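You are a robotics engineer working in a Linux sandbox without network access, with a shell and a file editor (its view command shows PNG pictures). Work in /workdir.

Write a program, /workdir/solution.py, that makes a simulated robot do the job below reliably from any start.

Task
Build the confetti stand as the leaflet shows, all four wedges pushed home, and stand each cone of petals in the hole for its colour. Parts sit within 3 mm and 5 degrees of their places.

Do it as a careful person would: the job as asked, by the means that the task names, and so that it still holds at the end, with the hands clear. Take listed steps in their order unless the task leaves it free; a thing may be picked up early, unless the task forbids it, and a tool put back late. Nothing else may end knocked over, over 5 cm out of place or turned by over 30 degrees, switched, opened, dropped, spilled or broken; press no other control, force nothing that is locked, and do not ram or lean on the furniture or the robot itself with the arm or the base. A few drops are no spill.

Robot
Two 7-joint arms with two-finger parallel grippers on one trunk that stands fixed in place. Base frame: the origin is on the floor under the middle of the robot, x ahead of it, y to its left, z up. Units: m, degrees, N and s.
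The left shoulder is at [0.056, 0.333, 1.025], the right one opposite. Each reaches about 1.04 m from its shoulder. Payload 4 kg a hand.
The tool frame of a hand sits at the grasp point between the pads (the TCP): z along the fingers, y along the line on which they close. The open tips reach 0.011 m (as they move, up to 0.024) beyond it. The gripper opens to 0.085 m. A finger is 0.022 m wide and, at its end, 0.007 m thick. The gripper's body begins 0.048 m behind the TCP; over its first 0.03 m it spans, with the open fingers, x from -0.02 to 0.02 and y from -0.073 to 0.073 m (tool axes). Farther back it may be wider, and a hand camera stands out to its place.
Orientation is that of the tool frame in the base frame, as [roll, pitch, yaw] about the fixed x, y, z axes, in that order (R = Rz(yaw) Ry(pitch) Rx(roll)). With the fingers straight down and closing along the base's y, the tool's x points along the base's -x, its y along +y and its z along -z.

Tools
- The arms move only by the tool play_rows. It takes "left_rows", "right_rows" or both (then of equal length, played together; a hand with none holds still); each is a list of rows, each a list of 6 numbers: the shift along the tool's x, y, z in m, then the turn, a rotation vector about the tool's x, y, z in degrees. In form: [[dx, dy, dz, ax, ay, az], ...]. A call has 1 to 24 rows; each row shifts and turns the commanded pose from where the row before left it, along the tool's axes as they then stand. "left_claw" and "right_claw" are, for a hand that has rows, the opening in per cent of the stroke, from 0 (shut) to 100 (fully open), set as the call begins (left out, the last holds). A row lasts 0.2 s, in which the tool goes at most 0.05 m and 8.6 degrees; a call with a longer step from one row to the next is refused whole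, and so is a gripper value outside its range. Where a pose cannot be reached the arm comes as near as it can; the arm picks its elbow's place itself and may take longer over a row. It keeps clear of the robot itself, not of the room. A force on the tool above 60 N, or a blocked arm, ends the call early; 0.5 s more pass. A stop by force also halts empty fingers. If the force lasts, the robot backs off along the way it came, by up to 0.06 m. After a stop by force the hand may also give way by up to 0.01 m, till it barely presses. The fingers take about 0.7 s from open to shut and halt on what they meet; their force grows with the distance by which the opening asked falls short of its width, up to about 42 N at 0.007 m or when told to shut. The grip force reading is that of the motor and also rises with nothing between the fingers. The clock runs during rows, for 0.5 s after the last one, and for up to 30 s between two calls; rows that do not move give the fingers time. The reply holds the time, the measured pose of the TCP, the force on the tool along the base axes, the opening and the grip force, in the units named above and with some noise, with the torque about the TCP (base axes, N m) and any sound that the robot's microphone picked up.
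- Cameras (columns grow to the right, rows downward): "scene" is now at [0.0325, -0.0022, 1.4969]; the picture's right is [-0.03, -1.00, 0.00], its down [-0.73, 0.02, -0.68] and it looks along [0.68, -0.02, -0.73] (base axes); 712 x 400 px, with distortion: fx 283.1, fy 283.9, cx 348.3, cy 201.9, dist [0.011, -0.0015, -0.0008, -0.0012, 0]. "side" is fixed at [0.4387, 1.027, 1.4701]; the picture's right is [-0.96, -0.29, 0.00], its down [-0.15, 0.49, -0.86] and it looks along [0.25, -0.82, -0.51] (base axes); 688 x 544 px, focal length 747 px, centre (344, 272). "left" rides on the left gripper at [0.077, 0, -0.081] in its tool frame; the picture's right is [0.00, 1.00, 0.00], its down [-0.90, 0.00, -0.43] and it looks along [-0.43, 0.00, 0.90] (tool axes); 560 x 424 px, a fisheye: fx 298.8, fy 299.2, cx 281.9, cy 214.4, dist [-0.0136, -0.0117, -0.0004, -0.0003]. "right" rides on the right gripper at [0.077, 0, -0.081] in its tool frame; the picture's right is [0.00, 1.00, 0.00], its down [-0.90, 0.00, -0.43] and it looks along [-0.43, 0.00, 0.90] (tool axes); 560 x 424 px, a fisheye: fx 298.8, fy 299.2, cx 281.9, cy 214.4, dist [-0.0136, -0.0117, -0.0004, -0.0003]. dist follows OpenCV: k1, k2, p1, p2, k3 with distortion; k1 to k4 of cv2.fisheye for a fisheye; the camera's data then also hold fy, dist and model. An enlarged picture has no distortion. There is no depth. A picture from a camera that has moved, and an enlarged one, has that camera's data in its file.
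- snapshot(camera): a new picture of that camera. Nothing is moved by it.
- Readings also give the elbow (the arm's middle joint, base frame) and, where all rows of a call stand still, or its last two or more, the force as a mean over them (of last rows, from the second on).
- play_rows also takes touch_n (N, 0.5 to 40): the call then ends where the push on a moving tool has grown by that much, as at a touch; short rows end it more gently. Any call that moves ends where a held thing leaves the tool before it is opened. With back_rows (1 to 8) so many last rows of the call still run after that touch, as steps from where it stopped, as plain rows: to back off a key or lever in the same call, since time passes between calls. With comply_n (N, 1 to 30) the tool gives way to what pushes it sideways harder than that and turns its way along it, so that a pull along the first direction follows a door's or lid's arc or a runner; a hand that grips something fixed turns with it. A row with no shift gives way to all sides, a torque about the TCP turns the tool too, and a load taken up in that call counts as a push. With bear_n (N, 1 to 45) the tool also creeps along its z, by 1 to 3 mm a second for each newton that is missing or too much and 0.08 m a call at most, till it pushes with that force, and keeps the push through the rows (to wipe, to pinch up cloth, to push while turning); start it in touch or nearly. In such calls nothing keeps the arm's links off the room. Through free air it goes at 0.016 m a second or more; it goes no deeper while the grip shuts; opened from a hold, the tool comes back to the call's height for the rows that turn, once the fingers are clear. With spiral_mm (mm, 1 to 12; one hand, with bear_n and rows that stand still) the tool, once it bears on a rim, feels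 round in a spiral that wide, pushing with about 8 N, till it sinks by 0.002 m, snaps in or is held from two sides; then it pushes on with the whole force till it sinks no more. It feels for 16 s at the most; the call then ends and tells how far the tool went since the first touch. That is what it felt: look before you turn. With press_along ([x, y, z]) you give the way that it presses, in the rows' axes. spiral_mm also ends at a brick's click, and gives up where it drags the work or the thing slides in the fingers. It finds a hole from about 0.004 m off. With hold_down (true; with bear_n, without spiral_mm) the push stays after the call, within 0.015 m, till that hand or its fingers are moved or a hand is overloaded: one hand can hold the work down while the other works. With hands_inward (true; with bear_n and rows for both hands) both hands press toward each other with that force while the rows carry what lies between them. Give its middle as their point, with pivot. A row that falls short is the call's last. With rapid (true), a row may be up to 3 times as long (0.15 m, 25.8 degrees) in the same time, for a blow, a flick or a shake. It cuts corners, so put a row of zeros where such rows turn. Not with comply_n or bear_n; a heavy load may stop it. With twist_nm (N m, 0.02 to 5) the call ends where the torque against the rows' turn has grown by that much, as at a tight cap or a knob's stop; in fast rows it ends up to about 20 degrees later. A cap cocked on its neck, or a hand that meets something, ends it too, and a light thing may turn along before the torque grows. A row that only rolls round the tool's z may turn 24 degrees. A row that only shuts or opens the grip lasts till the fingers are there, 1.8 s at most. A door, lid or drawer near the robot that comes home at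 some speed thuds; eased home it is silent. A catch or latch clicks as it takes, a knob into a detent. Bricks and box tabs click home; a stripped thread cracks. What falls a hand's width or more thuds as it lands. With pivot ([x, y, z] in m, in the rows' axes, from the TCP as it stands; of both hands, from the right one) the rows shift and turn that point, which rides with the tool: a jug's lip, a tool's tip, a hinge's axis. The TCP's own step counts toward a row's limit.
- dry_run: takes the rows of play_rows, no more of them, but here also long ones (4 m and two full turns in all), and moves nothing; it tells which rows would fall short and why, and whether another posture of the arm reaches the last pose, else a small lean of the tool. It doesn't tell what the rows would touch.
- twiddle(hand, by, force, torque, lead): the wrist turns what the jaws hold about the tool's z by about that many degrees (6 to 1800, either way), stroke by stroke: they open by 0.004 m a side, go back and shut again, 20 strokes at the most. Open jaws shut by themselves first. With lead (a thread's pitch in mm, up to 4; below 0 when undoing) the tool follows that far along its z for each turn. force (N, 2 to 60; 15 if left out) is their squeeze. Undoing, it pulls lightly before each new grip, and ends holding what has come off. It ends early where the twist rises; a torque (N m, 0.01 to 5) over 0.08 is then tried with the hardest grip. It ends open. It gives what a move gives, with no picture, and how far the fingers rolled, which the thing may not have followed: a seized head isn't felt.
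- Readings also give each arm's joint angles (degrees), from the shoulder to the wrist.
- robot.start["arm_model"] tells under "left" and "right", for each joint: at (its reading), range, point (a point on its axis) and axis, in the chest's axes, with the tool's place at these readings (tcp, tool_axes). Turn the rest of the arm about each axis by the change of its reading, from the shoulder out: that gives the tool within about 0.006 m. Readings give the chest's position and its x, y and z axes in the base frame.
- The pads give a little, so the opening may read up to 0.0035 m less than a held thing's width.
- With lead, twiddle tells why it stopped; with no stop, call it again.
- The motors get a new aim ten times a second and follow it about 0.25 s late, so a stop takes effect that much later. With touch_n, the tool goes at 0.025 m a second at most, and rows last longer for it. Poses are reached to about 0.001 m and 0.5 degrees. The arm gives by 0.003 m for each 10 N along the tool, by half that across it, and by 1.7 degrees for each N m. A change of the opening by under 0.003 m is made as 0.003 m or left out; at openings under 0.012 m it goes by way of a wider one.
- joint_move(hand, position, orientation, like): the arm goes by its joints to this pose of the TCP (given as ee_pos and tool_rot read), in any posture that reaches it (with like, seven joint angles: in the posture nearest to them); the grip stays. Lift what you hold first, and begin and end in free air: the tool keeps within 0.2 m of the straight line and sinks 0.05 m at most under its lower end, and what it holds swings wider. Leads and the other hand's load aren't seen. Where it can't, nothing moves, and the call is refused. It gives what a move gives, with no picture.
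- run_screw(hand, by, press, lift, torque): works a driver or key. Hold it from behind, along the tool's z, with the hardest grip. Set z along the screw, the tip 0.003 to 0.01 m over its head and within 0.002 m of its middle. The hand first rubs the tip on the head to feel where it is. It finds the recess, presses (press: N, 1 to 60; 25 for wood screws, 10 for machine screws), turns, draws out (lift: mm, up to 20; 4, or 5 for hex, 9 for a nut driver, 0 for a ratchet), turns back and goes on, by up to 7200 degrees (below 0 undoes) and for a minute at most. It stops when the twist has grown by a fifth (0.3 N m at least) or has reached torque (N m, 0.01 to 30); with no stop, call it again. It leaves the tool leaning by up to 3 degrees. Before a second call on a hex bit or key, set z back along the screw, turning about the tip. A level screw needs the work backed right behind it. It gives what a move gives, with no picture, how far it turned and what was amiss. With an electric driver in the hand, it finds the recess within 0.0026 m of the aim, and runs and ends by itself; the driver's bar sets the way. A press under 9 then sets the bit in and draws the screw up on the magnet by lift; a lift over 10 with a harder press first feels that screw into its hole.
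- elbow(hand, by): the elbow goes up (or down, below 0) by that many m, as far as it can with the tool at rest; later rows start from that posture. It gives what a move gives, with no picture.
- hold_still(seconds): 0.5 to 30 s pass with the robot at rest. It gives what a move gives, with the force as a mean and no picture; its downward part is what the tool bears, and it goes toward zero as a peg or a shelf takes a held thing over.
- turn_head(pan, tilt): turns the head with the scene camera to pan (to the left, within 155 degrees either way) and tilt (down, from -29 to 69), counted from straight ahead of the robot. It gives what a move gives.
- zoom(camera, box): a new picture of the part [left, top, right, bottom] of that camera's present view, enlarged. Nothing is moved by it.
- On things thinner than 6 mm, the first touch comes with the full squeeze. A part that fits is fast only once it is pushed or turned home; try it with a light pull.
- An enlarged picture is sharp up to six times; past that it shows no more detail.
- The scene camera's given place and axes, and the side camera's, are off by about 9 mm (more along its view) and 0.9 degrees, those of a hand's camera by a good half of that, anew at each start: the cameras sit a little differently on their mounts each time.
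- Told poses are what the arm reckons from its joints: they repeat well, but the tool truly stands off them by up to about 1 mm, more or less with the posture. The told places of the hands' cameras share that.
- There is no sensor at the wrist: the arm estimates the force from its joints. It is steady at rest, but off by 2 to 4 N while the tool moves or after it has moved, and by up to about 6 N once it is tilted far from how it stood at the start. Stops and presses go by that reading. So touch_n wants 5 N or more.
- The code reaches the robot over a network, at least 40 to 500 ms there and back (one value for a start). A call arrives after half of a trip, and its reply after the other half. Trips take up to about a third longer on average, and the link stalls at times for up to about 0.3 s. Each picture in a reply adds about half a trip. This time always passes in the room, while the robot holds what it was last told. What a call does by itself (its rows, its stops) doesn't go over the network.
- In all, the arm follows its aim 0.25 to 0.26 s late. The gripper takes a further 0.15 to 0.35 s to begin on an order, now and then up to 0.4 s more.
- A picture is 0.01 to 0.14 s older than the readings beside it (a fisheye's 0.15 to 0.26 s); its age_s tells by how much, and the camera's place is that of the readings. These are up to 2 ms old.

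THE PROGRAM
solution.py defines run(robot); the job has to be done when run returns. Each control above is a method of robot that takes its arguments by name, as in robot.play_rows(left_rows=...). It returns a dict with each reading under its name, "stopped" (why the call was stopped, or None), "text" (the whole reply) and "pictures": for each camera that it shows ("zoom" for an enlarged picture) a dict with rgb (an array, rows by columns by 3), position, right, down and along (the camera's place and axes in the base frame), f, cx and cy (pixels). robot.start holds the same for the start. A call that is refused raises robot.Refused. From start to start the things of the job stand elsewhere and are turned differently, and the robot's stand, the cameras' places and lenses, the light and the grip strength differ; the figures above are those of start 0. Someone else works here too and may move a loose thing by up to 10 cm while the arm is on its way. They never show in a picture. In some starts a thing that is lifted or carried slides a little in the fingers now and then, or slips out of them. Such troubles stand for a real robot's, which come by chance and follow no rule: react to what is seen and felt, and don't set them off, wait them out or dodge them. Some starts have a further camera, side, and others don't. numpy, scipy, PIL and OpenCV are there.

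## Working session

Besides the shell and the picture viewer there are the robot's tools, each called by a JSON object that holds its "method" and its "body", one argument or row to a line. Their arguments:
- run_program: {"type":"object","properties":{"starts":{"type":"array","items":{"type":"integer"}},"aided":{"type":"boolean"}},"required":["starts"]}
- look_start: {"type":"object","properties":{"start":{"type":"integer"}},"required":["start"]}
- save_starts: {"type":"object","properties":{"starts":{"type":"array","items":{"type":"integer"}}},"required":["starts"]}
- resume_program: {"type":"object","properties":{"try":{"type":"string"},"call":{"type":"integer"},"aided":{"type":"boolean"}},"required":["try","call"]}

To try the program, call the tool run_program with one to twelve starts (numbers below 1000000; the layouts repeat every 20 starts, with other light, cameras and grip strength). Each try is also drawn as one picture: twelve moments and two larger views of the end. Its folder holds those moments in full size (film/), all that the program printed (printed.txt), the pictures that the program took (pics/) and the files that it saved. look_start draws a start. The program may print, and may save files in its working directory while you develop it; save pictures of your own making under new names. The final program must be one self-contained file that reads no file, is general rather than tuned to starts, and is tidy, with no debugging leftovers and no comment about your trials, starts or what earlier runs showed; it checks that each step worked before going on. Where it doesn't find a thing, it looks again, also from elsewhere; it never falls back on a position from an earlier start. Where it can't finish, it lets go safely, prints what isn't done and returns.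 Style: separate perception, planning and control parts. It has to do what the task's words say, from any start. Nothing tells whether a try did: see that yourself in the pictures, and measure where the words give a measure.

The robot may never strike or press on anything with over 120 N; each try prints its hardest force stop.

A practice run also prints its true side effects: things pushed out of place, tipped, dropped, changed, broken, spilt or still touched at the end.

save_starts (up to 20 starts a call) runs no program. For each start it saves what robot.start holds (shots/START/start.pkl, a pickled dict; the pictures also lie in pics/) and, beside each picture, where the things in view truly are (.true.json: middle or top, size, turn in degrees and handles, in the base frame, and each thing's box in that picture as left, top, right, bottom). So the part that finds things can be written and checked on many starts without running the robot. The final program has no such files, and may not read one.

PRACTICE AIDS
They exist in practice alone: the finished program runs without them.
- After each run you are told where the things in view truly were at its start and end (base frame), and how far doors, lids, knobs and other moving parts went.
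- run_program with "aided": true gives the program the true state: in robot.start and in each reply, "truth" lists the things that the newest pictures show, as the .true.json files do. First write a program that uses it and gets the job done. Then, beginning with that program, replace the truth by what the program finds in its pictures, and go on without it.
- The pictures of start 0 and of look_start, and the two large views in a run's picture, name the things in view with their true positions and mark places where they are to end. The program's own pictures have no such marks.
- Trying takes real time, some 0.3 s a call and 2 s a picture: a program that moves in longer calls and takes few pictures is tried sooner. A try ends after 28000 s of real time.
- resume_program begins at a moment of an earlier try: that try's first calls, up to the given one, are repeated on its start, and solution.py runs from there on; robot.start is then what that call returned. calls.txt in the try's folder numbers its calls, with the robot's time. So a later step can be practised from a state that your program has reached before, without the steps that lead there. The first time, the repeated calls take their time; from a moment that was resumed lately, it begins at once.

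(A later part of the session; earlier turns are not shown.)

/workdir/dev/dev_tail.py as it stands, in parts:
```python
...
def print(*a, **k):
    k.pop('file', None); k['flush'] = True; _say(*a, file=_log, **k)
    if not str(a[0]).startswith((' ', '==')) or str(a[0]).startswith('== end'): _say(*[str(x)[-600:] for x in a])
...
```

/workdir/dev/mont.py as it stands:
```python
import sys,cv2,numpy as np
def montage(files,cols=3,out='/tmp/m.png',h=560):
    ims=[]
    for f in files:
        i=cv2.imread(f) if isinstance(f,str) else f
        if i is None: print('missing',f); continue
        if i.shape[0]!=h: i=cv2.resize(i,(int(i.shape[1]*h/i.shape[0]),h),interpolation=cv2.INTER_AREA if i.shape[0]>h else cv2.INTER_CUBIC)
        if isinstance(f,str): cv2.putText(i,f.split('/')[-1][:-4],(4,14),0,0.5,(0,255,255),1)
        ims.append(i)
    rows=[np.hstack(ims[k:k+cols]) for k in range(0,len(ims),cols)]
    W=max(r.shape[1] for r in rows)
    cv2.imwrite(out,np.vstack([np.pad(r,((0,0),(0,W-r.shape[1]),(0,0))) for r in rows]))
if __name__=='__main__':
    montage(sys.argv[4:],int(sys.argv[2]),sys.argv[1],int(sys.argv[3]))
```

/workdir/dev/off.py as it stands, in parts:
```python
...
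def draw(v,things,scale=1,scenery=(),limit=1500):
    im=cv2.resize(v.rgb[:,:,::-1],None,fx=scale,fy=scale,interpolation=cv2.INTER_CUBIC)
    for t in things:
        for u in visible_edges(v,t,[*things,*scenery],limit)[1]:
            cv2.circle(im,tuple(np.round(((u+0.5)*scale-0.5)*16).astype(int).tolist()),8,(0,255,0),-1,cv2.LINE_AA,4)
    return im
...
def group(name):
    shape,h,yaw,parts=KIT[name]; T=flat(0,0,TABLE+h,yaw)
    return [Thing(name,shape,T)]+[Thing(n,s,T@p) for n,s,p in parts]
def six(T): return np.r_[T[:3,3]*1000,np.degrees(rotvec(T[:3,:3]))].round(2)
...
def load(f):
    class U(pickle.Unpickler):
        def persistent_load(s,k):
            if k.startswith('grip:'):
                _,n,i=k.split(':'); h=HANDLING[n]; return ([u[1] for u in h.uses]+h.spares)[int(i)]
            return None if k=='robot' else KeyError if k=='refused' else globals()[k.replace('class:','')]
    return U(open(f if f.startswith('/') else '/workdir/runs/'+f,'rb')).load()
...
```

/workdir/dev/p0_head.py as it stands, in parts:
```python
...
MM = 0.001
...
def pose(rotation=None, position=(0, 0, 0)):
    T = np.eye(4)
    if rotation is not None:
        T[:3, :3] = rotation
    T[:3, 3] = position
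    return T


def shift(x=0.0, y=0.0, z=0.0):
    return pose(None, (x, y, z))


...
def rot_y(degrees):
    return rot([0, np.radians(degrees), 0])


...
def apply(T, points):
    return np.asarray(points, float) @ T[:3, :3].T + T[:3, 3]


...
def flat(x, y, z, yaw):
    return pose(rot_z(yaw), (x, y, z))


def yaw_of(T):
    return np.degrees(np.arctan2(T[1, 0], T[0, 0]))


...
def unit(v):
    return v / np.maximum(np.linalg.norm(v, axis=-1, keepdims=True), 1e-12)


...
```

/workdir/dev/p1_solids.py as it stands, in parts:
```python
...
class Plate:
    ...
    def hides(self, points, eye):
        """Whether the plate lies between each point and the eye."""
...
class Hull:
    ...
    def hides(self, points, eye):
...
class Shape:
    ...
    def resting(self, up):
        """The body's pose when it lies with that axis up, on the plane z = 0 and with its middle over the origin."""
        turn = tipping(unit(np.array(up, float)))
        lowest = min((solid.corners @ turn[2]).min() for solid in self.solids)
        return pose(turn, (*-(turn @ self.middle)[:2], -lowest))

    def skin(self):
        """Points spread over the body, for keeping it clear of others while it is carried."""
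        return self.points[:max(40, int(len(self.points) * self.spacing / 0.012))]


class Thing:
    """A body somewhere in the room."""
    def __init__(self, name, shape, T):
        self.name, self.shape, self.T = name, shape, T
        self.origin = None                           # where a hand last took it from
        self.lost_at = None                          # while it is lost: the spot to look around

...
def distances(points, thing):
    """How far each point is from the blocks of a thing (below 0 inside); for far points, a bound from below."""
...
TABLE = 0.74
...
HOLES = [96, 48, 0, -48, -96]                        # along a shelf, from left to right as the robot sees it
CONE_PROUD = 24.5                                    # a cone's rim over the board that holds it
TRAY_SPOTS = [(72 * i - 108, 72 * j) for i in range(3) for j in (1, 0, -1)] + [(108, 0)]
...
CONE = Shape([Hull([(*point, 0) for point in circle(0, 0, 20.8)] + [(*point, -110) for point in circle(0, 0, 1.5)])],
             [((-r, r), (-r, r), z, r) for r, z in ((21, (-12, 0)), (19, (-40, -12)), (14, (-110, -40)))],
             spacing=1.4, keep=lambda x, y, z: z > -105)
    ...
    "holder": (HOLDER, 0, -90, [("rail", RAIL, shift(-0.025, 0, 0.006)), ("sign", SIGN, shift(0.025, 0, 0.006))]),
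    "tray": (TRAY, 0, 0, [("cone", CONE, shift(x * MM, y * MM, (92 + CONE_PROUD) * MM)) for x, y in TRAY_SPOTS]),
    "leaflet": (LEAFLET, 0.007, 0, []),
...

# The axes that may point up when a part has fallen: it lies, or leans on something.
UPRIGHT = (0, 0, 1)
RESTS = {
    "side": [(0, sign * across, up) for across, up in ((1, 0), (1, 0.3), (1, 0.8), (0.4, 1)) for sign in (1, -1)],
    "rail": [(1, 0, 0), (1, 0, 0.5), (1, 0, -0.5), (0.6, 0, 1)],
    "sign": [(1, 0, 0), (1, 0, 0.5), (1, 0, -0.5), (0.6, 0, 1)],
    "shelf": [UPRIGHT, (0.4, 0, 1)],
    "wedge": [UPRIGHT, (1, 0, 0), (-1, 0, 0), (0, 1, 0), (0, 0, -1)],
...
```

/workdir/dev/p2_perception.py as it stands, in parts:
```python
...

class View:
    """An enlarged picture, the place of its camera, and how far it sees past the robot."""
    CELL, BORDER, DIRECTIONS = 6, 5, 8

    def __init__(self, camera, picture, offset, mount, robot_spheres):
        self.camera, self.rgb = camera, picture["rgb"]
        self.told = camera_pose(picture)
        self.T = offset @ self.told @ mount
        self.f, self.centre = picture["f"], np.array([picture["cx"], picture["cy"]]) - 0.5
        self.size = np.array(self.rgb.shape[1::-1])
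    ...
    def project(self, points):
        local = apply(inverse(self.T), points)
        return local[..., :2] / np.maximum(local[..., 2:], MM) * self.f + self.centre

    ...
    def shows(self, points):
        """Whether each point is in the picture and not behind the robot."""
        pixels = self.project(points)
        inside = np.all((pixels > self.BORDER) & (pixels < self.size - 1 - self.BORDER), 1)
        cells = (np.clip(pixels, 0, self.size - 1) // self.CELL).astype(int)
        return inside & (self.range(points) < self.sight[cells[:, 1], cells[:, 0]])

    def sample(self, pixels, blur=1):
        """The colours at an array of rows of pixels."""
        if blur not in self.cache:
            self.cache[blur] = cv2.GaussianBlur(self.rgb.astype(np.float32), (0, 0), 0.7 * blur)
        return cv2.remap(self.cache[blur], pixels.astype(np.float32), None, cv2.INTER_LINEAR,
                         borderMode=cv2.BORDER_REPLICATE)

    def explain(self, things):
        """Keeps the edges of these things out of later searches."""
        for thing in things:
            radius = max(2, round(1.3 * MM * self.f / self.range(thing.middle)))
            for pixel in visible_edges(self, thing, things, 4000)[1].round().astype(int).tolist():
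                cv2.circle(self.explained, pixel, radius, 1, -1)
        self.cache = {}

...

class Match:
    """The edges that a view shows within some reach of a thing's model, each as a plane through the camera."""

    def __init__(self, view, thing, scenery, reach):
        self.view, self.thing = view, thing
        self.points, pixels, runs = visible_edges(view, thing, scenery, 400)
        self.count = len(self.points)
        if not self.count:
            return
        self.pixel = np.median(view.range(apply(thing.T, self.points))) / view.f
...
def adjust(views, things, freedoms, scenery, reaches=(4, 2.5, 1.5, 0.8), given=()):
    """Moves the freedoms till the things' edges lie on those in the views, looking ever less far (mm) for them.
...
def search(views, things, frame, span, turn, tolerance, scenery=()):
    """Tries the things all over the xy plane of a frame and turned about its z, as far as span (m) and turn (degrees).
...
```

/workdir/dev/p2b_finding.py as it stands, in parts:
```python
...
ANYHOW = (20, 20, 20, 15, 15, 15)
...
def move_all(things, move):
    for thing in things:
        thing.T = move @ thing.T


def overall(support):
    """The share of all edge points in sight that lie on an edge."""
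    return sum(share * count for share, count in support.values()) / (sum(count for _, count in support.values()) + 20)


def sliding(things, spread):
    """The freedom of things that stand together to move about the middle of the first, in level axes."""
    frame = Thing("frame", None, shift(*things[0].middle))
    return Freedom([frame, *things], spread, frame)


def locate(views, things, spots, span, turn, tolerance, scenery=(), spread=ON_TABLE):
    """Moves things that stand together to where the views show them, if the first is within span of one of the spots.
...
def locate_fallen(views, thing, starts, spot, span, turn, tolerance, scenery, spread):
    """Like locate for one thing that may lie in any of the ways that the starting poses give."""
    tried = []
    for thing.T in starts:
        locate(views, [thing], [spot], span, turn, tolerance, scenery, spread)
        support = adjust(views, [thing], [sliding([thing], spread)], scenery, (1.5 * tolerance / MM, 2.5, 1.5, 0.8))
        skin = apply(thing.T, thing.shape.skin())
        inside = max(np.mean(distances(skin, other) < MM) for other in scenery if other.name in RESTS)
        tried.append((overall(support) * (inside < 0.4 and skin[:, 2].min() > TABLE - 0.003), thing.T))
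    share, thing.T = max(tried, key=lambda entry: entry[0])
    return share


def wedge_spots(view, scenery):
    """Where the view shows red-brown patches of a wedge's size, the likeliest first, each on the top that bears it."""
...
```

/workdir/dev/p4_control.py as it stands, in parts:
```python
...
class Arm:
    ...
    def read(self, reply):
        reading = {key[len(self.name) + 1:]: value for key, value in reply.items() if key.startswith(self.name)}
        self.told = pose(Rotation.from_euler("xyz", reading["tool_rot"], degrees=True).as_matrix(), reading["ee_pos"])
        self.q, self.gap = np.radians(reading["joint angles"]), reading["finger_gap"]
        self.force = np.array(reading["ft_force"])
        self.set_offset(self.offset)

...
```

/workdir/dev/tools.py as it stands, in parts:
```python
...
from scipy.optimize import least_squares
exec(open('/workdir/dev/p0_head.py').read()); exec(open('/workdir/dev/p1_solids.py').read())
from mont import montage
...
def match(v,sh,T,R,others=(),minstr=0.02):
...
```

```bash
cd /workdir; grep "MEASURE #576\|MEASURE #619" runs/021_start15/log.txt | sed 's/.*wedge[^ ]* *//' | cut -c1-500; python3 - <<'E'
import pickle,glob,re,numpy as np
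for r in sorted(glob.glob('runs/021_*')):
    t,e=pickle.load(open(sorted(glob.glob(r+'/tr*.pkl'))[-1],'rb'))
    print(r[-7:],[(x['name'][:7],x.get('tilt')) for x in t if x.get('tilt')])
# supports of held parts and of parts taken / settled
import collections
S=collections.defaultdict(list)
for r in sorted(glob.glob('runs/021_*')):
    L=open(r+'/log.txt').read().split('\n')
    for l in L:
        m=re.match(r'  MEASURE #(\d+) \[[^]]*\] (\w+):([\d.]+)/(\d+)',l)
        if m and m.group(2) in('side','rail','shelf','sign','wedge','cone'): S[m.group(2)].append((float(m.group(3)),r[-2:],m.group(1)))
for k,v in S.items(): print(k,len(v),sorted(v)[:5])
E
```

```text
-0.3  0.1  0.   0.  -0.1] cone:0.94/17[ 1.4  0.3  0.  -0.   0.   0. ] cone:1.00/34[ 1.1  0.3 -0.  -0.   0.   0. ] cone:0.84/37[ 1.  -0.  -0.1 -0.2  0.   0. ] cone:1.00/4[ 1.4 -0.  -0.  -0.2 -0.   0. ] cone:0.88/112[ 1.9  0.6  0.2 -0.1 -0.   0. ] cone:0.94/200[ 1.1  0.2  0.   0.  -0.   0. ] cone:0.91/281[ 1.6  0.1 -2.9  1.1  1.8 -0.1] offl[ 0.5  0.7 -0.4] offr[0. 0. 0.]
-0.2  0.   0.   0.   0.3] cone:0.88/17[ 1.6  0.4  0.  -0.   0.   0.2] cone:1.00/35[ 1.3  0.4 -0.   0.   0.   0.2] cone:0.85/37[ 1.2  0.4 -0.   0.   0.   0.2] cone:0.66/20[ 1.2  0.4 -0.   0.  -0.   0.2] cone:0.87/111[ 1.4  0.2  0.1 -0.  -0.   0.2] cone:0.94/200[ 1.2  0.2  0.  -0.  -0.   0.2] cone:0.91/254[ 1.  -0.1 -2.   1.2  0.8 -0. ] offl[ 0.7  0.  -0.1] offr[0. 0. 0.]
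start10 [('confett', 1), ('confett', 1), ('confett', 2), ('confett', 1), ('confett', 1)]
start11 [('confett', 1), ('confett', 1), ('confett', 1)]
start12 [('confett', 1), ('confett', 1), ('confett', 1), ('confett', 1)]
start13 [('confett', 1), ('confett', 2), ('confett', 2), ('confett', 1), ('confett', 1)]
start14 [('confett', 1), ('confett', 1), ('confett', 1), ('confett', 3)]
start15 [('confett', 2), ('confett', 2), ('confett', 1), ('confett', 3), ('confett', 2)]
side 30 [(0.82, '12', '76'), (0.83, '11', '77'), (0.83, '12', '80'), (0.85, '14', '77'), (0.86, '10', '77')]
rail 13 [(0.95, '12', '105'), (0.96, '14', '110'), (0.97, '10', '114'), (0.97, '11', '105'), (0.97, '11', '112')]
shelf 58 [(0.63, '11', '137'), (0.64, '10', '207'), (0.64, '11', '183'), (0.65, '13', '135'), (0.66, '11', '157')]
wedge 80 [(0.17, '13', '344'), (0.7, '11', '396'), (0.71, '15', '350'), (0.72, '10', '281'), (0.73, '13', '323')]
sign 26 [(0.93, '15', '398'), (0.93, '15', '405'), (0.94, '11', '452'), (0.94, '14', '385'), (0.95, '11', '473')]
cone 65 [(0.47, '11', '623'), (0.82, '11', '558'), (0.83, '12', '559'), (0.84, '12', '494'), (0.84, '15', '570')]
```

```bash
cd /workdir; python3 - <<'E'
import pickle,glob,re,numpy as np
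np.set_printoptions(suppress=True,precision=1,linewidth=200)
from scipy.spatial.transform import Rotation as R
for r in sorted(glob.glob('runs/021_*')):
    txt=open(r+'/log.txt').read().split('\n== ')
    print(r[-7:])
    trs={int(f[-8:-4]):f for f in glob.glob(r+'/tr*.pkl')}
    for blk in txt:
        if not blk.startswith('cone'): continue
        M=[l for l in blk.split('\n') if 'MEASURE' in l]
        if len(M)<3: continue
        g=lambda s:np.array([float(x) for x in s.split()])
        h=re.search(r'\] cone:[\d.]+/\d+(\[[^]]*\])?',M[1]).group(1)
        last=re.findall(r'cone:[\d.]+/\d+(\[[^]]*\])?',M[2])
        cs=re.findall(r'cone:[\d.]+/(\d+)(\[[^]]*\])?',M[2]); s=max(cs,key=lambda c:int(c[0]))[1] if cs else ''
        n=int(re.search(r'#(\d+)',M[2]).group(1))
        tilt=''
        if n in trs:
            t,e=pickle.load(open(trs[n],'rb'))
            k=int(blk[5])-1; sh=[T for nm,T in e if nm=='shelf']; sh=sorted(sh,key=lambda T:T[2,3])['upper' in blk[:50]]
            p=sh@np.array([0,(-96+48*k)*1e-3,-.0305,1])
            for x in t:
                if x['name']=='confetti cone' and np.linalg.norm(np.array(x['centre'])-p[:3])<.01: tilt=(x['tilt'],(np.array(x['centre'])-p[:3])*1000)
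        if tilt or r[-2:]=='15': print('  ',blk[5],blk[28:33],h and g(h[1:-1]),s and g(s[1:-1]),tilt)
E
```

```text
start10
   1  uppe [-0.8 -0.3  1.   0.8  2.1 -0. ] [ 0.6 -0.1 -1.2  0.8 -0.3  0.1] (2, array([ 0.8,  0.9, -1.4]))
   4  uppe [-0.8  0.1 -1.6 -0.2  1.8  0.1] [-0.2 -0.1 -1.   0.4  1.3 -0.1] (1, array([ 0.7,  1. , -2. ]))
   2  lowe [-0.7 -0.3 -0.4  0.3  1.6  0.1]  (1, array([ 1.5,  0.6, -2.2]))
   4  lowe [-1.  -0.1  0.1  0.1  1.5  0. ] [-0.   0.2 -1.9 -0.2  0.6  0.2] (1, array([ 1.4,  0.1, -2. ]))
start11
   1  uppe [ 0.8  1.  -0.6 -0.3  1.5  0.1] [ 0.4  0.4 -0.9 -0.4  0.2 -0.2] (1, array([ 0.2, -0.3, -1.7]))
   4  uppe [ 0.3  0.8 -1.4 -0.7  1.6  0.1] [ 0.7 -0.3 -1.   0.7  1.9  0.5] (1, array([-0.5,  0.7, -2. ]))
   2  lowe [ 0.7  0.8 -1.1 -1.5  2.6  0.4] [ 0.4  0.1 -1.   0.4  1.5 -0.1] (0, array([ 0.5, -0.4, -2.1]))
start12
   1  uppe [-0.9  1.1 -0.8  0.2  1.7  0.2] [-0.1 -0.2 -1.   0.7  0.7  0. ] (1, array([ 1. ,  0.7, -1.7]))
   4  uppe [-1.7  1.1 -2.9 -0.7  2.3  0.2] [ 0.2  0.1 -1.   0.1  0.6 -0.3] (1, array([ 0.1,  0.7, -2.3]))
   2  lowe [-1.7  0.9 -2.1 -1.3  3.1  0.2] [-1.2 -0.1 -0.1  0.   0.  -0.1] (0, array([ 0.8,  0.2, -2. ]))
   4  lowe [-2.2  1.7 -9.9 -0.6  1.5  0.2] [ 0.2  0.4 -1.8 -1.4  1.8 -0.3] (1, array([ 0.4, -0.8, -2.3]))
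start13
   1  uppe [-0.4 -0.4  0.3  0.3  1.5 -0. ] [ 0.5 -0.9 -1.1  1.5  0.4  0. ] (2, array([ 0.4,  1.4, -1.2]))
   4  uppe [-0.2 -0.2 -1.6 -0.   1.4  0. ] [ 0.3  0.3 -1.  -0.9  1.2 -0.1] (1, array([ 0.6,  0.3, -1.7]))
   2  lowe [-0.6 -0.2 -1.6  0.2  1.4  0.1] [-0.   0.3 -1.  -0.3  1.1  0.2] (1, array([ 1.1,  0.6, -1.9]))
   4  lowe [-0.5 -0.1 -0.8  0.2  0.2  0.1] [-0.1  0.6 -1.  -1.4  0.  -0. ] (2, array([ 1. , -0. , -2.1]))
start14
   1  uppe [ 1.   1.2 -0.5 -0.1  1.7  0.1] [-0.2  0.3 -1.3 -0.2 -0.2  0. ] (1, array([-0.7,  0.5, -1.3]))
   4  uppe [ 0.3  1.1 -2.5 -1.4  1.8  0.2] [ 0.3  0.3 -1.1  0.   0.6 -0.3] (0, array([-1. ,  0.5, -2.3]))
   2  lowe [ 0.4  1.4 -1.6 -1.6  2.6  0.2] [ 1.   0.  -1.   0.4  2.9 -0.1] (1, array([-1.2,  0.8, -1.9]))
   4  lowe [ 0.3  1.4 -1.7 -1.8  2.4  0.3] [ 0.2 -0.  -1.8  0.4  1.4  0.4] (1, array([-1.2,  0.8, -1.9]))
start15
   1  uppe [0.2 0.4 0.3 0.1 1.8 0.2] [ 0.2  0.3 -1.1  0.3  0.3  0. ] (1, array([ 0.1, -0.4, -1.6]))
   2  uppe [ 0.6 -0.2 -0.  -0.4  2.   0.2] [ 1.1  0.3 -1.4  0.4  2.1 -0.3] 
   3  uppe [-0.1  0.3 -1.5 -0.9  1.8  0. ] [ 1.2  0.1 -2.2  1.7  1.7  0.1] 
   4  uppe [-0.  -0.1 -0.7 -0.2  1.8  0.2] [ 1.1  0.3 -1.8  0.6  0.3 -0. ] (2, array([ 0.7,  0. , -2.4]))
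   5  uppe [ 0.2 -0.4 -0.5  0.2  0.7 -0.4] [ 0.6  0.1 -1.7 -0.3 -0.  -0.2] 
   1  lowe [ 0.3  0.2 -0.9  0.4  1.2  0.2] [ 0.4  0.7 -1.6 -0.9  1.2 -0. ] 
   2  lowe [ 0.2  0.4 -0.8 -0.4  2.8  0. ] [ 0.9  0.8 -0.9 -2.   3.7  0.4] (3, array([-1.1, -1.5, -2. ]))
   3  lowe [-0.  -0.   0.7 -0.7  2.5  0. ]  
   4  lowe [ 0.   0.1  0.7 -0.5  4.1  0.4] [ 1.4 -0.2 -2.5  2.1  2.  -0.3] (3, array([-0.5,  0.7, -2.6]))
   5  lowe [-0.7  0.6 -0.7 -1.1  2.2  0.1] [ 1.6  0.1 -2.9  1.1  1.8 -0.1] 
```

```bash
cd /workdir; for r in 020_start0 020_start8 021_start11; do grep -B3 "slipped out" runs/$r/log.txt | sed -E 's/ M=\[[^]]*\]//; s/ +/ /g; s/q=\[[^]]*\]//' | cut -c1-250; done; cat dev/t14.py | head -40
```

```text
 #371 t=574 play_ r n=1 {'right_claw': 0.0} p=[ 610.4 -451.9 798.1] F=[0. 0.3 0.8] gap=4.8/39.2  
 #372 t=576 play_ r n=6 p=[ 610.6 -451.5 830.9] F=[0. 0.4 0. ] gap=4.8/39.1  
 #373 t=580 play_ r n=15 p=[ 610.4 -345.8 1009.3] F=[0.7 1. 1.6] gap=0.0/31.8  stopped in row 14 (right hand): the held thing left the tool; the commanded pose is now th heard: thud, thud
the sign: the sign slipped out of the fingers
 #99 t=221 play_ r n=1 {'right_claw': 0.0} p=[ 744.7 -413. 786.1] F=[ 0.9 0.1 -0.6] gap=4.8/24.1  
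 #100 t=223 play_ r n=6 p=[ 745. -413.3 819. ] F=[ 1.1 -0.4 -2. ] gap=4.8/24.5  
 #101 t=226 play_ r n=15 p=[ 656.4 -413. 955.4] F=[-0.1 0.3 -2.2] gap=0.0/22.0  stopped in row 7 (right hand): the held thing left the tool; the commanded pose is now the heard: thud
the front rail: the rail slipped out of the fingers
 #293 t=577 play_ l n=1 {'left_claw': 0.0} p=[ 543.7 -225. 773.3] F=[1.3 0.4 2.3] gap=12.0/23.2  
 #294 t=579 play_ l n=6 p=[ 543.2 -224.5 805.6] F=[ 0.5 -0.4 0.3] gap=12.0/23.2  
 #295 t=582 play_ l n=16 p=[ 579.1 -130.9 957.5] F=[2. 0.8 1.4] gap=0.0/17.9  stopped in row 14 (left hand): the held thing left the tool; the commanded pose is now the heard: thud
the upper left wedge: the wedge slipped out of the fingers
--
 #419 t=834 play_ r n=1 {'right_claw': 0.0} p=[ 584.3 -427.1 797.9] F=[-0.9 0.2 1.6] gap=4.8/20.3  
 #420 t=836 play_ r n=6 p=[ 584.3 -427.2 830.3] F=[-0.9 -0.7 -0.1] gap=4.8/20.6  
 #421 t=837 play_ r n=13 p=[ 583.7 -427.3 920.4] F=[ 0.8 -0.8 -0.4] gap=0.0/18.5  stopped in row 4 (right hand): the held thing left the tool; the commanded pose is now the 
the sign: the sign slipped out of the fingers
from off import *
for s in (1,2,3,4):
    cks=sorted(glob.glob(f'/workdir/runs/019_start{s}/ck*.pkl'))
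    for k,name in ((1,'side'),(2,'side'),(3,'rail'),(4,'shelf'),(5,'shelf'),(10,'sign')):
        if k>=len(cks): continue
        job=load(cks[k]); m=job.machine; P=m.planner; b=job.bench
        for a in m.arms: a.way=None; put(a,HOME[a.name])
        base=b.named('base')[0]
        parts=[t for t in b.named(name) if t not in b.group_of(base)]
        order={'side':lambda t:-t.middle[1],'shelf':lambda t:t.middle[0]}.get(name,id)
        parts.sort(key=order)
        h=HANDLING[name]; uses=[(getattr(m,n),g) for n,g in h.uses]
        t=time.time(); c=P.pick(parts,uses,base.T); how='direct'
        if c is None: c=P.pick_to_pass(parts,uses,h.spares); how='pass'
        t=time.time()-t
        if c is None: print(s,name,None,t); continue
        arm,g,part,T=c
        print(s,name,how,arm.name,six(g.T).round(),parts.index(part),round(yaw_of(T)),f'{t:.1f}s',end=' ')
        if how=='pass':
            part.T=T; t=time.time(); tk,turn,M=next(P.meetings(arm,g,part,uses)); print('meet',six(turn)[3:].round(),six(M).round(),f'{time.time()-t:.1f}s',end='')
        print()
```

```bash
cd /workdir/dev; cp -r /workdir/dev/p*.py old/ 2>/dev/null; python3 - <<'E'
import re
def sub(f,a,b,n=1):
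    s=open(f).read(); assert s.count(a)>=1,(f,a); assert n!=1 or s.count(a)==1,(f,a,s.count(a)); open(f,'w').write(s.replace(a,b))
# --- models
sub('p1_solids.py','''        self.origin = None  ''','''        self.paint = PAINT_OF.get(name)
        self.origin = None  ''')
sub('p1_solids.py','''CONE_PROUD = 24.5                                    # a cone's rim over the board that holds it''',
'''CONE_PROUD = {"tray": 24.5, "shelf": 23}             # a cone's rim over the board that holds it''')
sub('p1_solids.py','''[("cone", CONE, shift(x * MM, y * MM, (92 + CONE_PROUD) * MM)) for x, y in TRAY_SPOTS]),''',
'''[("cone", CONE, shift(x * MM, y * MM, (92 + CONE_PROUD["tray"]) * MM))
                          for x, y in TRAY_SPOTS]),''')
sub('p1_solids.py','''}


# The axes that may''','''}

# Each paint's hue (the logarithms of red and of blue over green), and how far from it a picture may be.
HUES = {"white": ((0.06, -0.1), 0.17), "wood": ((0.2, -0.39), 0.22), "green": ((-0.32, -0.32), 0.27),
        "brown": ((0.36, -0.3), 0.27), "pink": ((0.48, 0.05), 0.27), "red": ((1.1, 0.15), 0.5)}
PAINT_OF = {"side": "wood", "rail": "white", "shelf": "white", "sign": "green", "wedge": "brown"}

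# The axes that may''')
# --- perception
sub('p2_perception.py','''class View:
''','''def painted(colours, paint):
    """Whether each colour has the hue of that paint."""
    hue, slack = HUES[paint]
    logs = np.log(colours + 8)
    return np.linalg.norm(logs[..., ::2] - logs[..., 1:2] - hue, axis=-1) < slack


class View:
''')
sub('p2_perception.py','''    def explain(self, things):
        """Keeps the edges of these things out of later searches."""
''','''    def explain(self, things, paint=None):
        """Keeps the edges of these things out of later searches, and with a paint all that don't border on it."""
        if paint is not None:
            patches = painted(cv2.GaussianBlur(self.rgb.astype(np.float32), (0, 0), 0.8), paint).astype(np.uint8)
            self.explained |= 1 - cv2.dilate(cv2.erode(patches, np.ones((2, 2))), np.ones((9, 9)))
''')
sub('p2_perception.py','''class Match:
''','''def likeness(views, thing, scenery):
    """The share of the thing's faces, just inside their edges, that the views show in its paint."""
    shape, found = thing.shape, [False]
    normals = np.vstack([shape.face_a[:500], shape.face_b[:500]])
    points = np.vstack([shape.points[:500] - 2.2 * MM * inward[:500] for inward in (shape.face_b, shape.face_a)])
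    points, normals = apply(thing.T, points), normals @ thing.T[:3, :3].T
    for view in views:
        eye = view.T[:3, 3]
        seen = view.shows(points) & (np.sum(unit(eye - points) * normals, 1) > 0.35)
        for other in [thing, *scenery]:
            seen &= ~other.shape.hides(other.T, points + 2.5 * MM * normals, eye)
        found += list(painted(view.sample(view.project(points)[None])[0], thing.paint)[seen])
    return np.mean(found)


class Match:
''')
sub('p2b_finding.py','''        inside = max(np.mean(distances(skin, other) < MM) for other in scenery if other.name in RESTS)
        tried.append((overall(support) * (inside < 0.4 and skin[:, 2].min() > TABLE - 0.003), thing.T))
''','''        inside = max(np.mean(distances(skin, other) < MM) for other in scenery if other.name in RESTS)
        possible = inside < 0.4 and skin[:, 2].min() > TABLE - 0.003 and likeness(views, thing, scenery) > 0.55
        tried.append((overall(support) * possible, thing.T))
''')
E
cat > t19.py <<'E'
from off import *
import off
Thing.paint=property(lambda s:s.__dict__.get('_p') or PAINT_OF.get(s.name),lambda s,v:s.__dict__.__setitem__('_p',v))
ims=[]
for f in sys.argv[1:]:
    views,thing,starts,a=load(f); spot,span,turn,tol,scenery,spread=a
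    for v in views: v.explain([],thing.paint)
    standing=starts[0]; tolerance=min(0.006,thing.shape.radius/18)
    t=time.time(); thing.T=standing
    s1=locate_fallen(views,thing,[standing],thing.middle,0.02,10,tolerance/2,scenery,ANYHOW); l1=likeness(views,thing,scenery)
    print(f,'standing',s1,l1)
    if s1<.6:
        thing.T=standing; spot=thing.middle+(0,.02,0)
        for up in RESTS[thing.name]:
          for rise in (0.002,0.016):
            s=locate_fallen(views,thing,[flat(0,0,TABLE+rise,yaw_of(standing))@thing.shape.resting(up)],spot,0.14,180,tolerance,scenery,ANYHOW)
            print('  ',up,rise,round(s,2),round(likeness(views,thing,scenery),2),six(thing.T),round(time.time()-t))
            if s>s1: s1,best=s,thing.T
        thing.T=best
    ims.append(np.hstack([cv2.resize(x,(x.shape[1]*400//x.shape[0],400)) for v in views for x in (draw(v,[thing],1,scenery),)]))
w=max(i.shape[1] for i in ims); cv2.imwrite('/tmp/a.jpg',np.vstack([np.pad(i,((0,0),(0,w-i.shape[1]),(0,0))) for i in ims]))
E
python3 t19.py 020_start0/f0001.pkl 020_start8/f0001.pkl 021_start11/f0002.pkl
```

```text
020_start0/f0001.pkl standing 0.0 0.0
   (1, 0, 0) 0.002 0.35 0.65 [ 738.06 -331.75  743.31   66.94  -72.82   64.55] 6
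   (1, 0, 0) 0.016 0.59 0.85 [ 712.49 -329.05  743.5    66.14  -72.02   65.36] 15
   (1, 0, 0.5) 0.002 0.47 0.67 [ 714.7  -330.56  752.78   68.92  -68.94   62.51] 22
   (1, 0, 0.5) 0.016 0.0 0.36 [ 604.49 -323.95  768.07   60.88  -68.41   69.63] 30
   (1, 0, -0.5) 0.002 0.54 0.66 [ 710.51 -382.76  751.12  -73.73  -63.57  -70.04] 38
   (1, 0, -0.5) 0.016 0.0 0.39 [ 690.15 -382.85  773.8   -74.84  -70.69  -72.11] 46
   (0.6, 0, 1) 0.002 0.46 0.56 [ 648.22 -375.62  739.67  -31.2   -29.18  -91.17] 53
   (0.6, 0, 1) 0.016 0.0 0.5 [ 692.3  -380.8   765.27  -28.84  -27.76  -91.63] 61
020_start8/f0001.pkl standing 0.0 0.42244897959183675
   (1, 0, 0) 0.002 0.81 1.0 [ 691.19 -399.2   743.61  -65.45  -72.86  -64.32] 6
   (1, 0, 0) 0.016 0.65 0.87 [ 691.64 -399.42  750.54  -71.05  -79.27  -60.54] 13
   (1, 0, 0.5) 0.002 0.81 1.0 [ 691.18 -399.2   743.61  -65.43  -72.84  -64.33] 19
   (1, 0, 0.5) 0.016 0.54 0.86 [ 682.9  -399.9   757.91  -50.08  -56.29  -72.81] 27
   (1, 0, -0.5) 0.002 0.71 1.0 [ 688.   -369.39  743.04   73.09  -65.68   74.25] 33
   (1, 0, -0.5) 0.016 0.53 0.89 [ 676.72 -372.29  768.18   89.14  -80.47   62.61] 42
   (0.6, 0, 1) 0.002 0.5 1.0 [ 698.5  -366.06  743.83  -21.76  -24.43  -81.85] 48
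   (0.6, 0, 1) 0.016 0.43 0.96 [ 673.67 -371.01  761.89  -35.49  -42.81  -78.  ] 56
021_start11/f0002.pkl standing 0.92716235 0.9752747252747253
```

View /tmp/a.jpg

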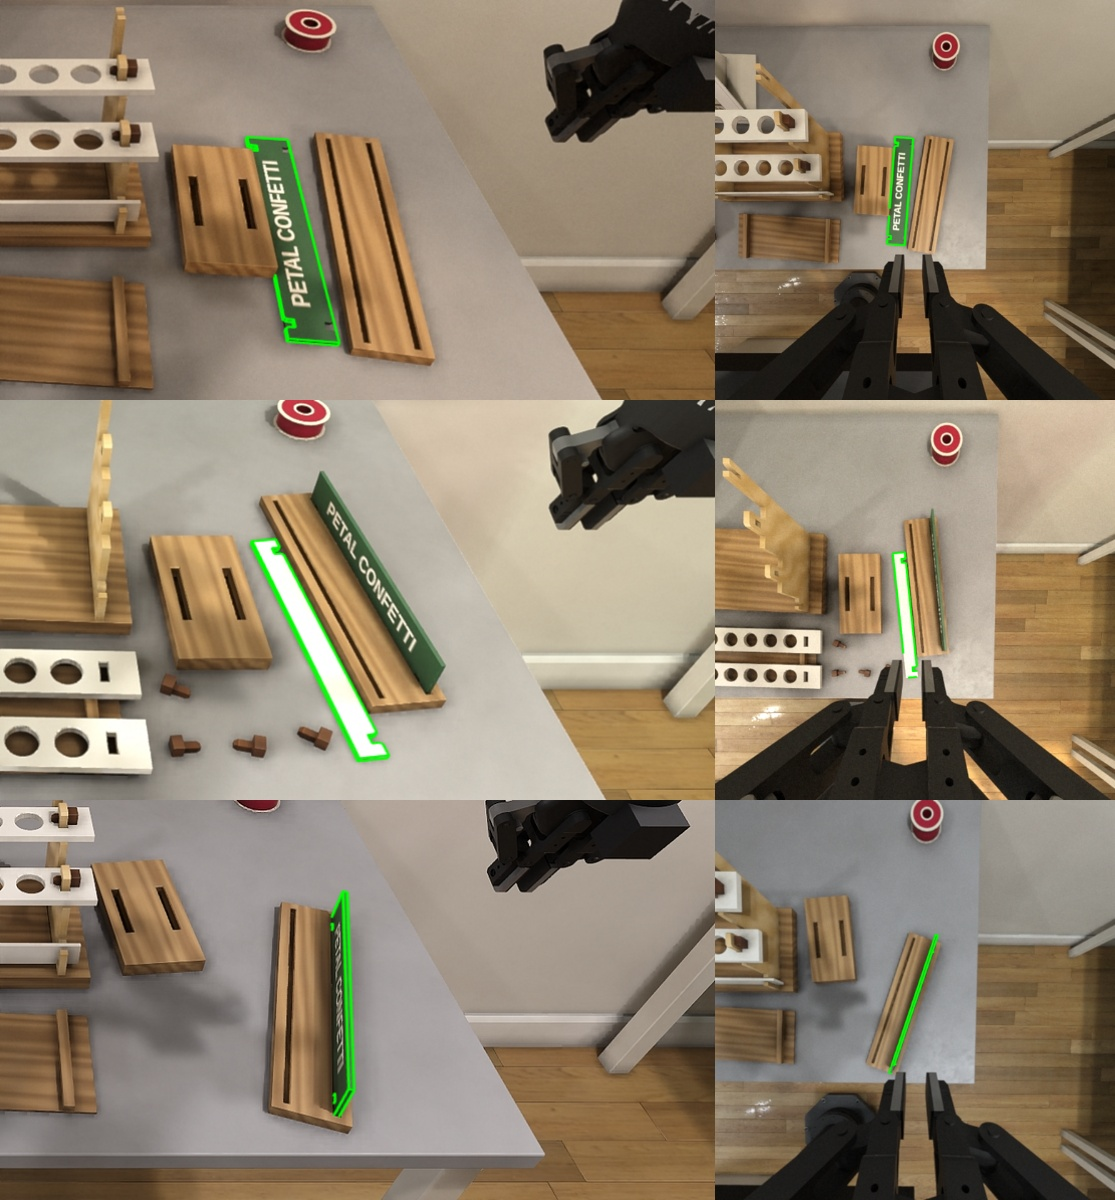

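```bash
cd /workdir/dev; cat > ed.py <<'E'
def sub(f,a,b,n=1):
    s=open(f).read(); assert s.count(a)==n,(f,a,s.count(a)); open(f,'w').write(s.replace(a,b))
def between(f,a,b,new):
    s=open(f).read(); assert s.count(a)==1,(f,a,s.count(a)); i=s.index(a); j=s.index(b,i+1); open(f,'w').write(s[:i]+new+s[j:])
E
python3 - <<'E'
from ed import *
between('p2b_finding.py','def locate_fallen(','def wedge_spots(','''def locate_fallen(views, thing, starts, spot, span, turn, tolerance, scenery, spread):
    """Like locate for one thing that may lie in any of the ways that the starting poses give.

    The best finds are gone over again more finely, also upside down, since the boards then look nearly the same.
    """
    flip = shift(*thing.shape.middle) @ pose(rot_y(180)) @ shift(*-thing.shape.middle)
    tried = []

    def judge(reaches):
        support = adjust(views, [thing], [sliding([thing], spread)], scenery, reaches)
        skin = apply(thing.T, thing.shape.skin())
        inside = max(np.mean(distances(skin, other) < MM) for other in scenery if other.name in RESTS)
        possible = inside < 0.4 and skin[:, 2].min() > TABLE - 0.003 and likeness(views, thing, scenery) > 0.55
        tried.append((overall(support) * possible, thing.T))
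        tried.sort(key=lambda entry: -entry[0])

    for thing.T in starts:
        locate(views, [thing], [spot], span, turn, tolerance, scenery, spread)
        judge((1.5 * tolerance / MM, 2.5, 1.5, 0.8))
    for thing.T in [T @ half for _, T in tried[:3] for half in (np.eye(4), flip)] if tolerance > 0.002 else ():
        move_all([thing], search(views, [thing], shift(*thing.middle), 0.036, 1.5, 0.0015, scenery)[0][1])
        judge((2.5, 1.5, 0.8))
    share, thing.T = tried[0]
    return share


''')
E
cat > t19.py <<'E'
from off import *
import off
Thing.paint=property(lambda s:s.__dict__.get('_p') or PAINT_OF.get(s.name),lambda s,v:s.__dict__.__setitem__('_p',v))
ims=[]
_a=off.likeness
def lk(views,thing,scenery):
    r=_a(views,thing,scenery); s=overall(adjust(views,[thing],[],scenery,(0.8,))); print('    ',round(s,2),round(r,2),six(thing.T)); return r
off.likeness=lk
for f in sys.argv[1:]:
    views,thing,starts,a=load(f); spot,span,turn,tol,scenery,spread=a
    for v in views: v.explain([],thing.paint)
    standing=starts[0]; tolerance=min(0.006,thing.shape.radius/18)
    t=time.time(); thing.T=standing
    s1=locate_fallen(views,thing,[standing],thing.middle,0.02,10,tolerance/2,scenery,ANYHOW)
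    print(f,'standing',s1,round(time.time()-t))
    if s1<.6:
        thing.T=standing; spot=thing.middle+(0,.02,0)
        s=locate_fallen(views,thing,[flat(0,0,TABLE+rise,yaw_of(standing))@thing.shape.resting(up) for up in RESTS[thing.name] for rise in (0.002,0.016)],spot,0.14,180,tolerance,scenery,ANYHOW)
        print('  ',round(s,2),six(thing.T),round(time.time()-t))
    ims.append(np.hstack([cv2.resize(x,(x.shape[1]*400//x.shape[0],400)) for v in views for x in (draw(v,[thing],1,scenery),)]))
w=max(i.shape[1] for i in ims); cv2.imwrite('/tmp/a.jpg',np.vstack([np.pad(i,((0,0),(0,w-i.shape[1]),(0,0))) for i in ims]))
E
python3 t19.py 020_start0/f0001.pkl 020_start8/f0001.pkl 021_start11/f0002.pkl
```

```text
020_start0/f0001.pkl standing 0.0 2
     0.35 0.65 [ 738.06 -331.75  743.31   66.94  -72.82   64.55]
     0.58 0.85 [ 712.49 -329.05  743.5    66.14  -72.02   65.36]
     0.47 0.67 [ 714.7  -330.56  752.78   68.92  -68.94   62.51]
     0.55 0.36 [ 604.49 -323.95  768.07   60.88  -68.41   69.63]
     0.54 0.66 [ 710.51 -382.76  751.12  -73.73  -63.57  -70.04]
     0.56 0.39 [ 690.15 -382.85  773.8   -74.84  -70.69  -72.11]
     0.46 0.56 [ 648.22 -375.62  739.67  -31.2   -29.18  -91.17]
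     0.39 0.5 [ 692.3  -380.8   765.27  -28.84  -27.76  -91.63]
     0.57 0.85 [ 712.58 -329.03  743.3    65.94  -71.85   65.44]
     0.68 0.88 [ 708.28 -381.01  742.64  -65.31   71.17   65.82]
     0.54 0.66 [ 710.5  -382.75  751.04  -73.76  -63.63  -70.05]
     0.46 0.68 [ 714.4  -330.42  751.47   71.1    70.46  -74.93]
     0.46 0.65 [ 714.85 -331.05  752.72   68.75  -68.94   62.37]
     0.54 0.65 [ 710.52 -382.94  751.38  -63.33   73.62   69.27]
   0.68 [ 708.28 -381.01  742.64  -65.31   71.17   65.82] 64
     0.51 0.42 [ 749.3  -394.97  747.56   -4.76   -5.58  -83.76]
     0.41 0.33 [ 726.31 -399.85  746.84   -4.97   -5.08  -82.45]
     0.7 0.19 [ 720.69 -399.22  778.65  118.    131.55   -3.75]
020_start8/f0001.pkl standing 0.0 2
     0.81 1.0 [ 691.19 -399.2   743.61  -65.45  -72.86  -64.32]
     0.65 0.87 [ 691.64 -399.42  750.54  -71.05  -79.27  -60.54]
     0.81 1.0 [ 691.18 -399.2   743.61  -65.43  -72.84  -64.33]
     0.54 0.86 [ 682.9  -399.9   757.91  -50.08  -56.29  -72.81]
     0.72 1.0 [ 688.   -369.39  743.04   73.09  -65.68   74.25]
     0.53 0.89 [ 676.72 -372.29  768.18   89.14  -80.47   62.61]
     0.51 1.0 [ 698.5  -366.06  743.83  -21.76  -24.43  -81.85]
     0.42 0.96 [ 673.67 -371.01  761.89  -35.49  -42.81  -78.  ]
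     0.81 1.0 [ 691.18 -399.2   743.61  -65.44  -72.86  -64.32]
     0.72 1.0 [ 688.   -369.4   743.02   64.11   71.35  -65.11]
     0.81 1.0 [ 691.18 -399.2   743.61  -65.44  -72.86  -64.32]
     0.72 1.0 [ 688.   -369.4   743.02   64.11   71.35  -65.11]
     0.72 1.0 [ 688.   -369.4   743.03   73.07  -65.66   74.27]
     0.81 1.0 [ 691.19 -399.2   743.6   -74.54   66.96   73.25]
   0.81 [ 691.19 -399.2   743.6   -74.54   66.96   73.25] 61
     0.93 0.98 [ 664.35 -453.34  747.48   -0.21    0.01 -108.15]
     0.93 0.98 [ 664.35 -453.34  747.48   -0.21    0.01 -108.15]
     0.84 0.97 [ 664.15 -453.12  799.59 -145.61 -105.47   -0.03]
021_start11/f0002.pkl standing 0.92716235 2
```

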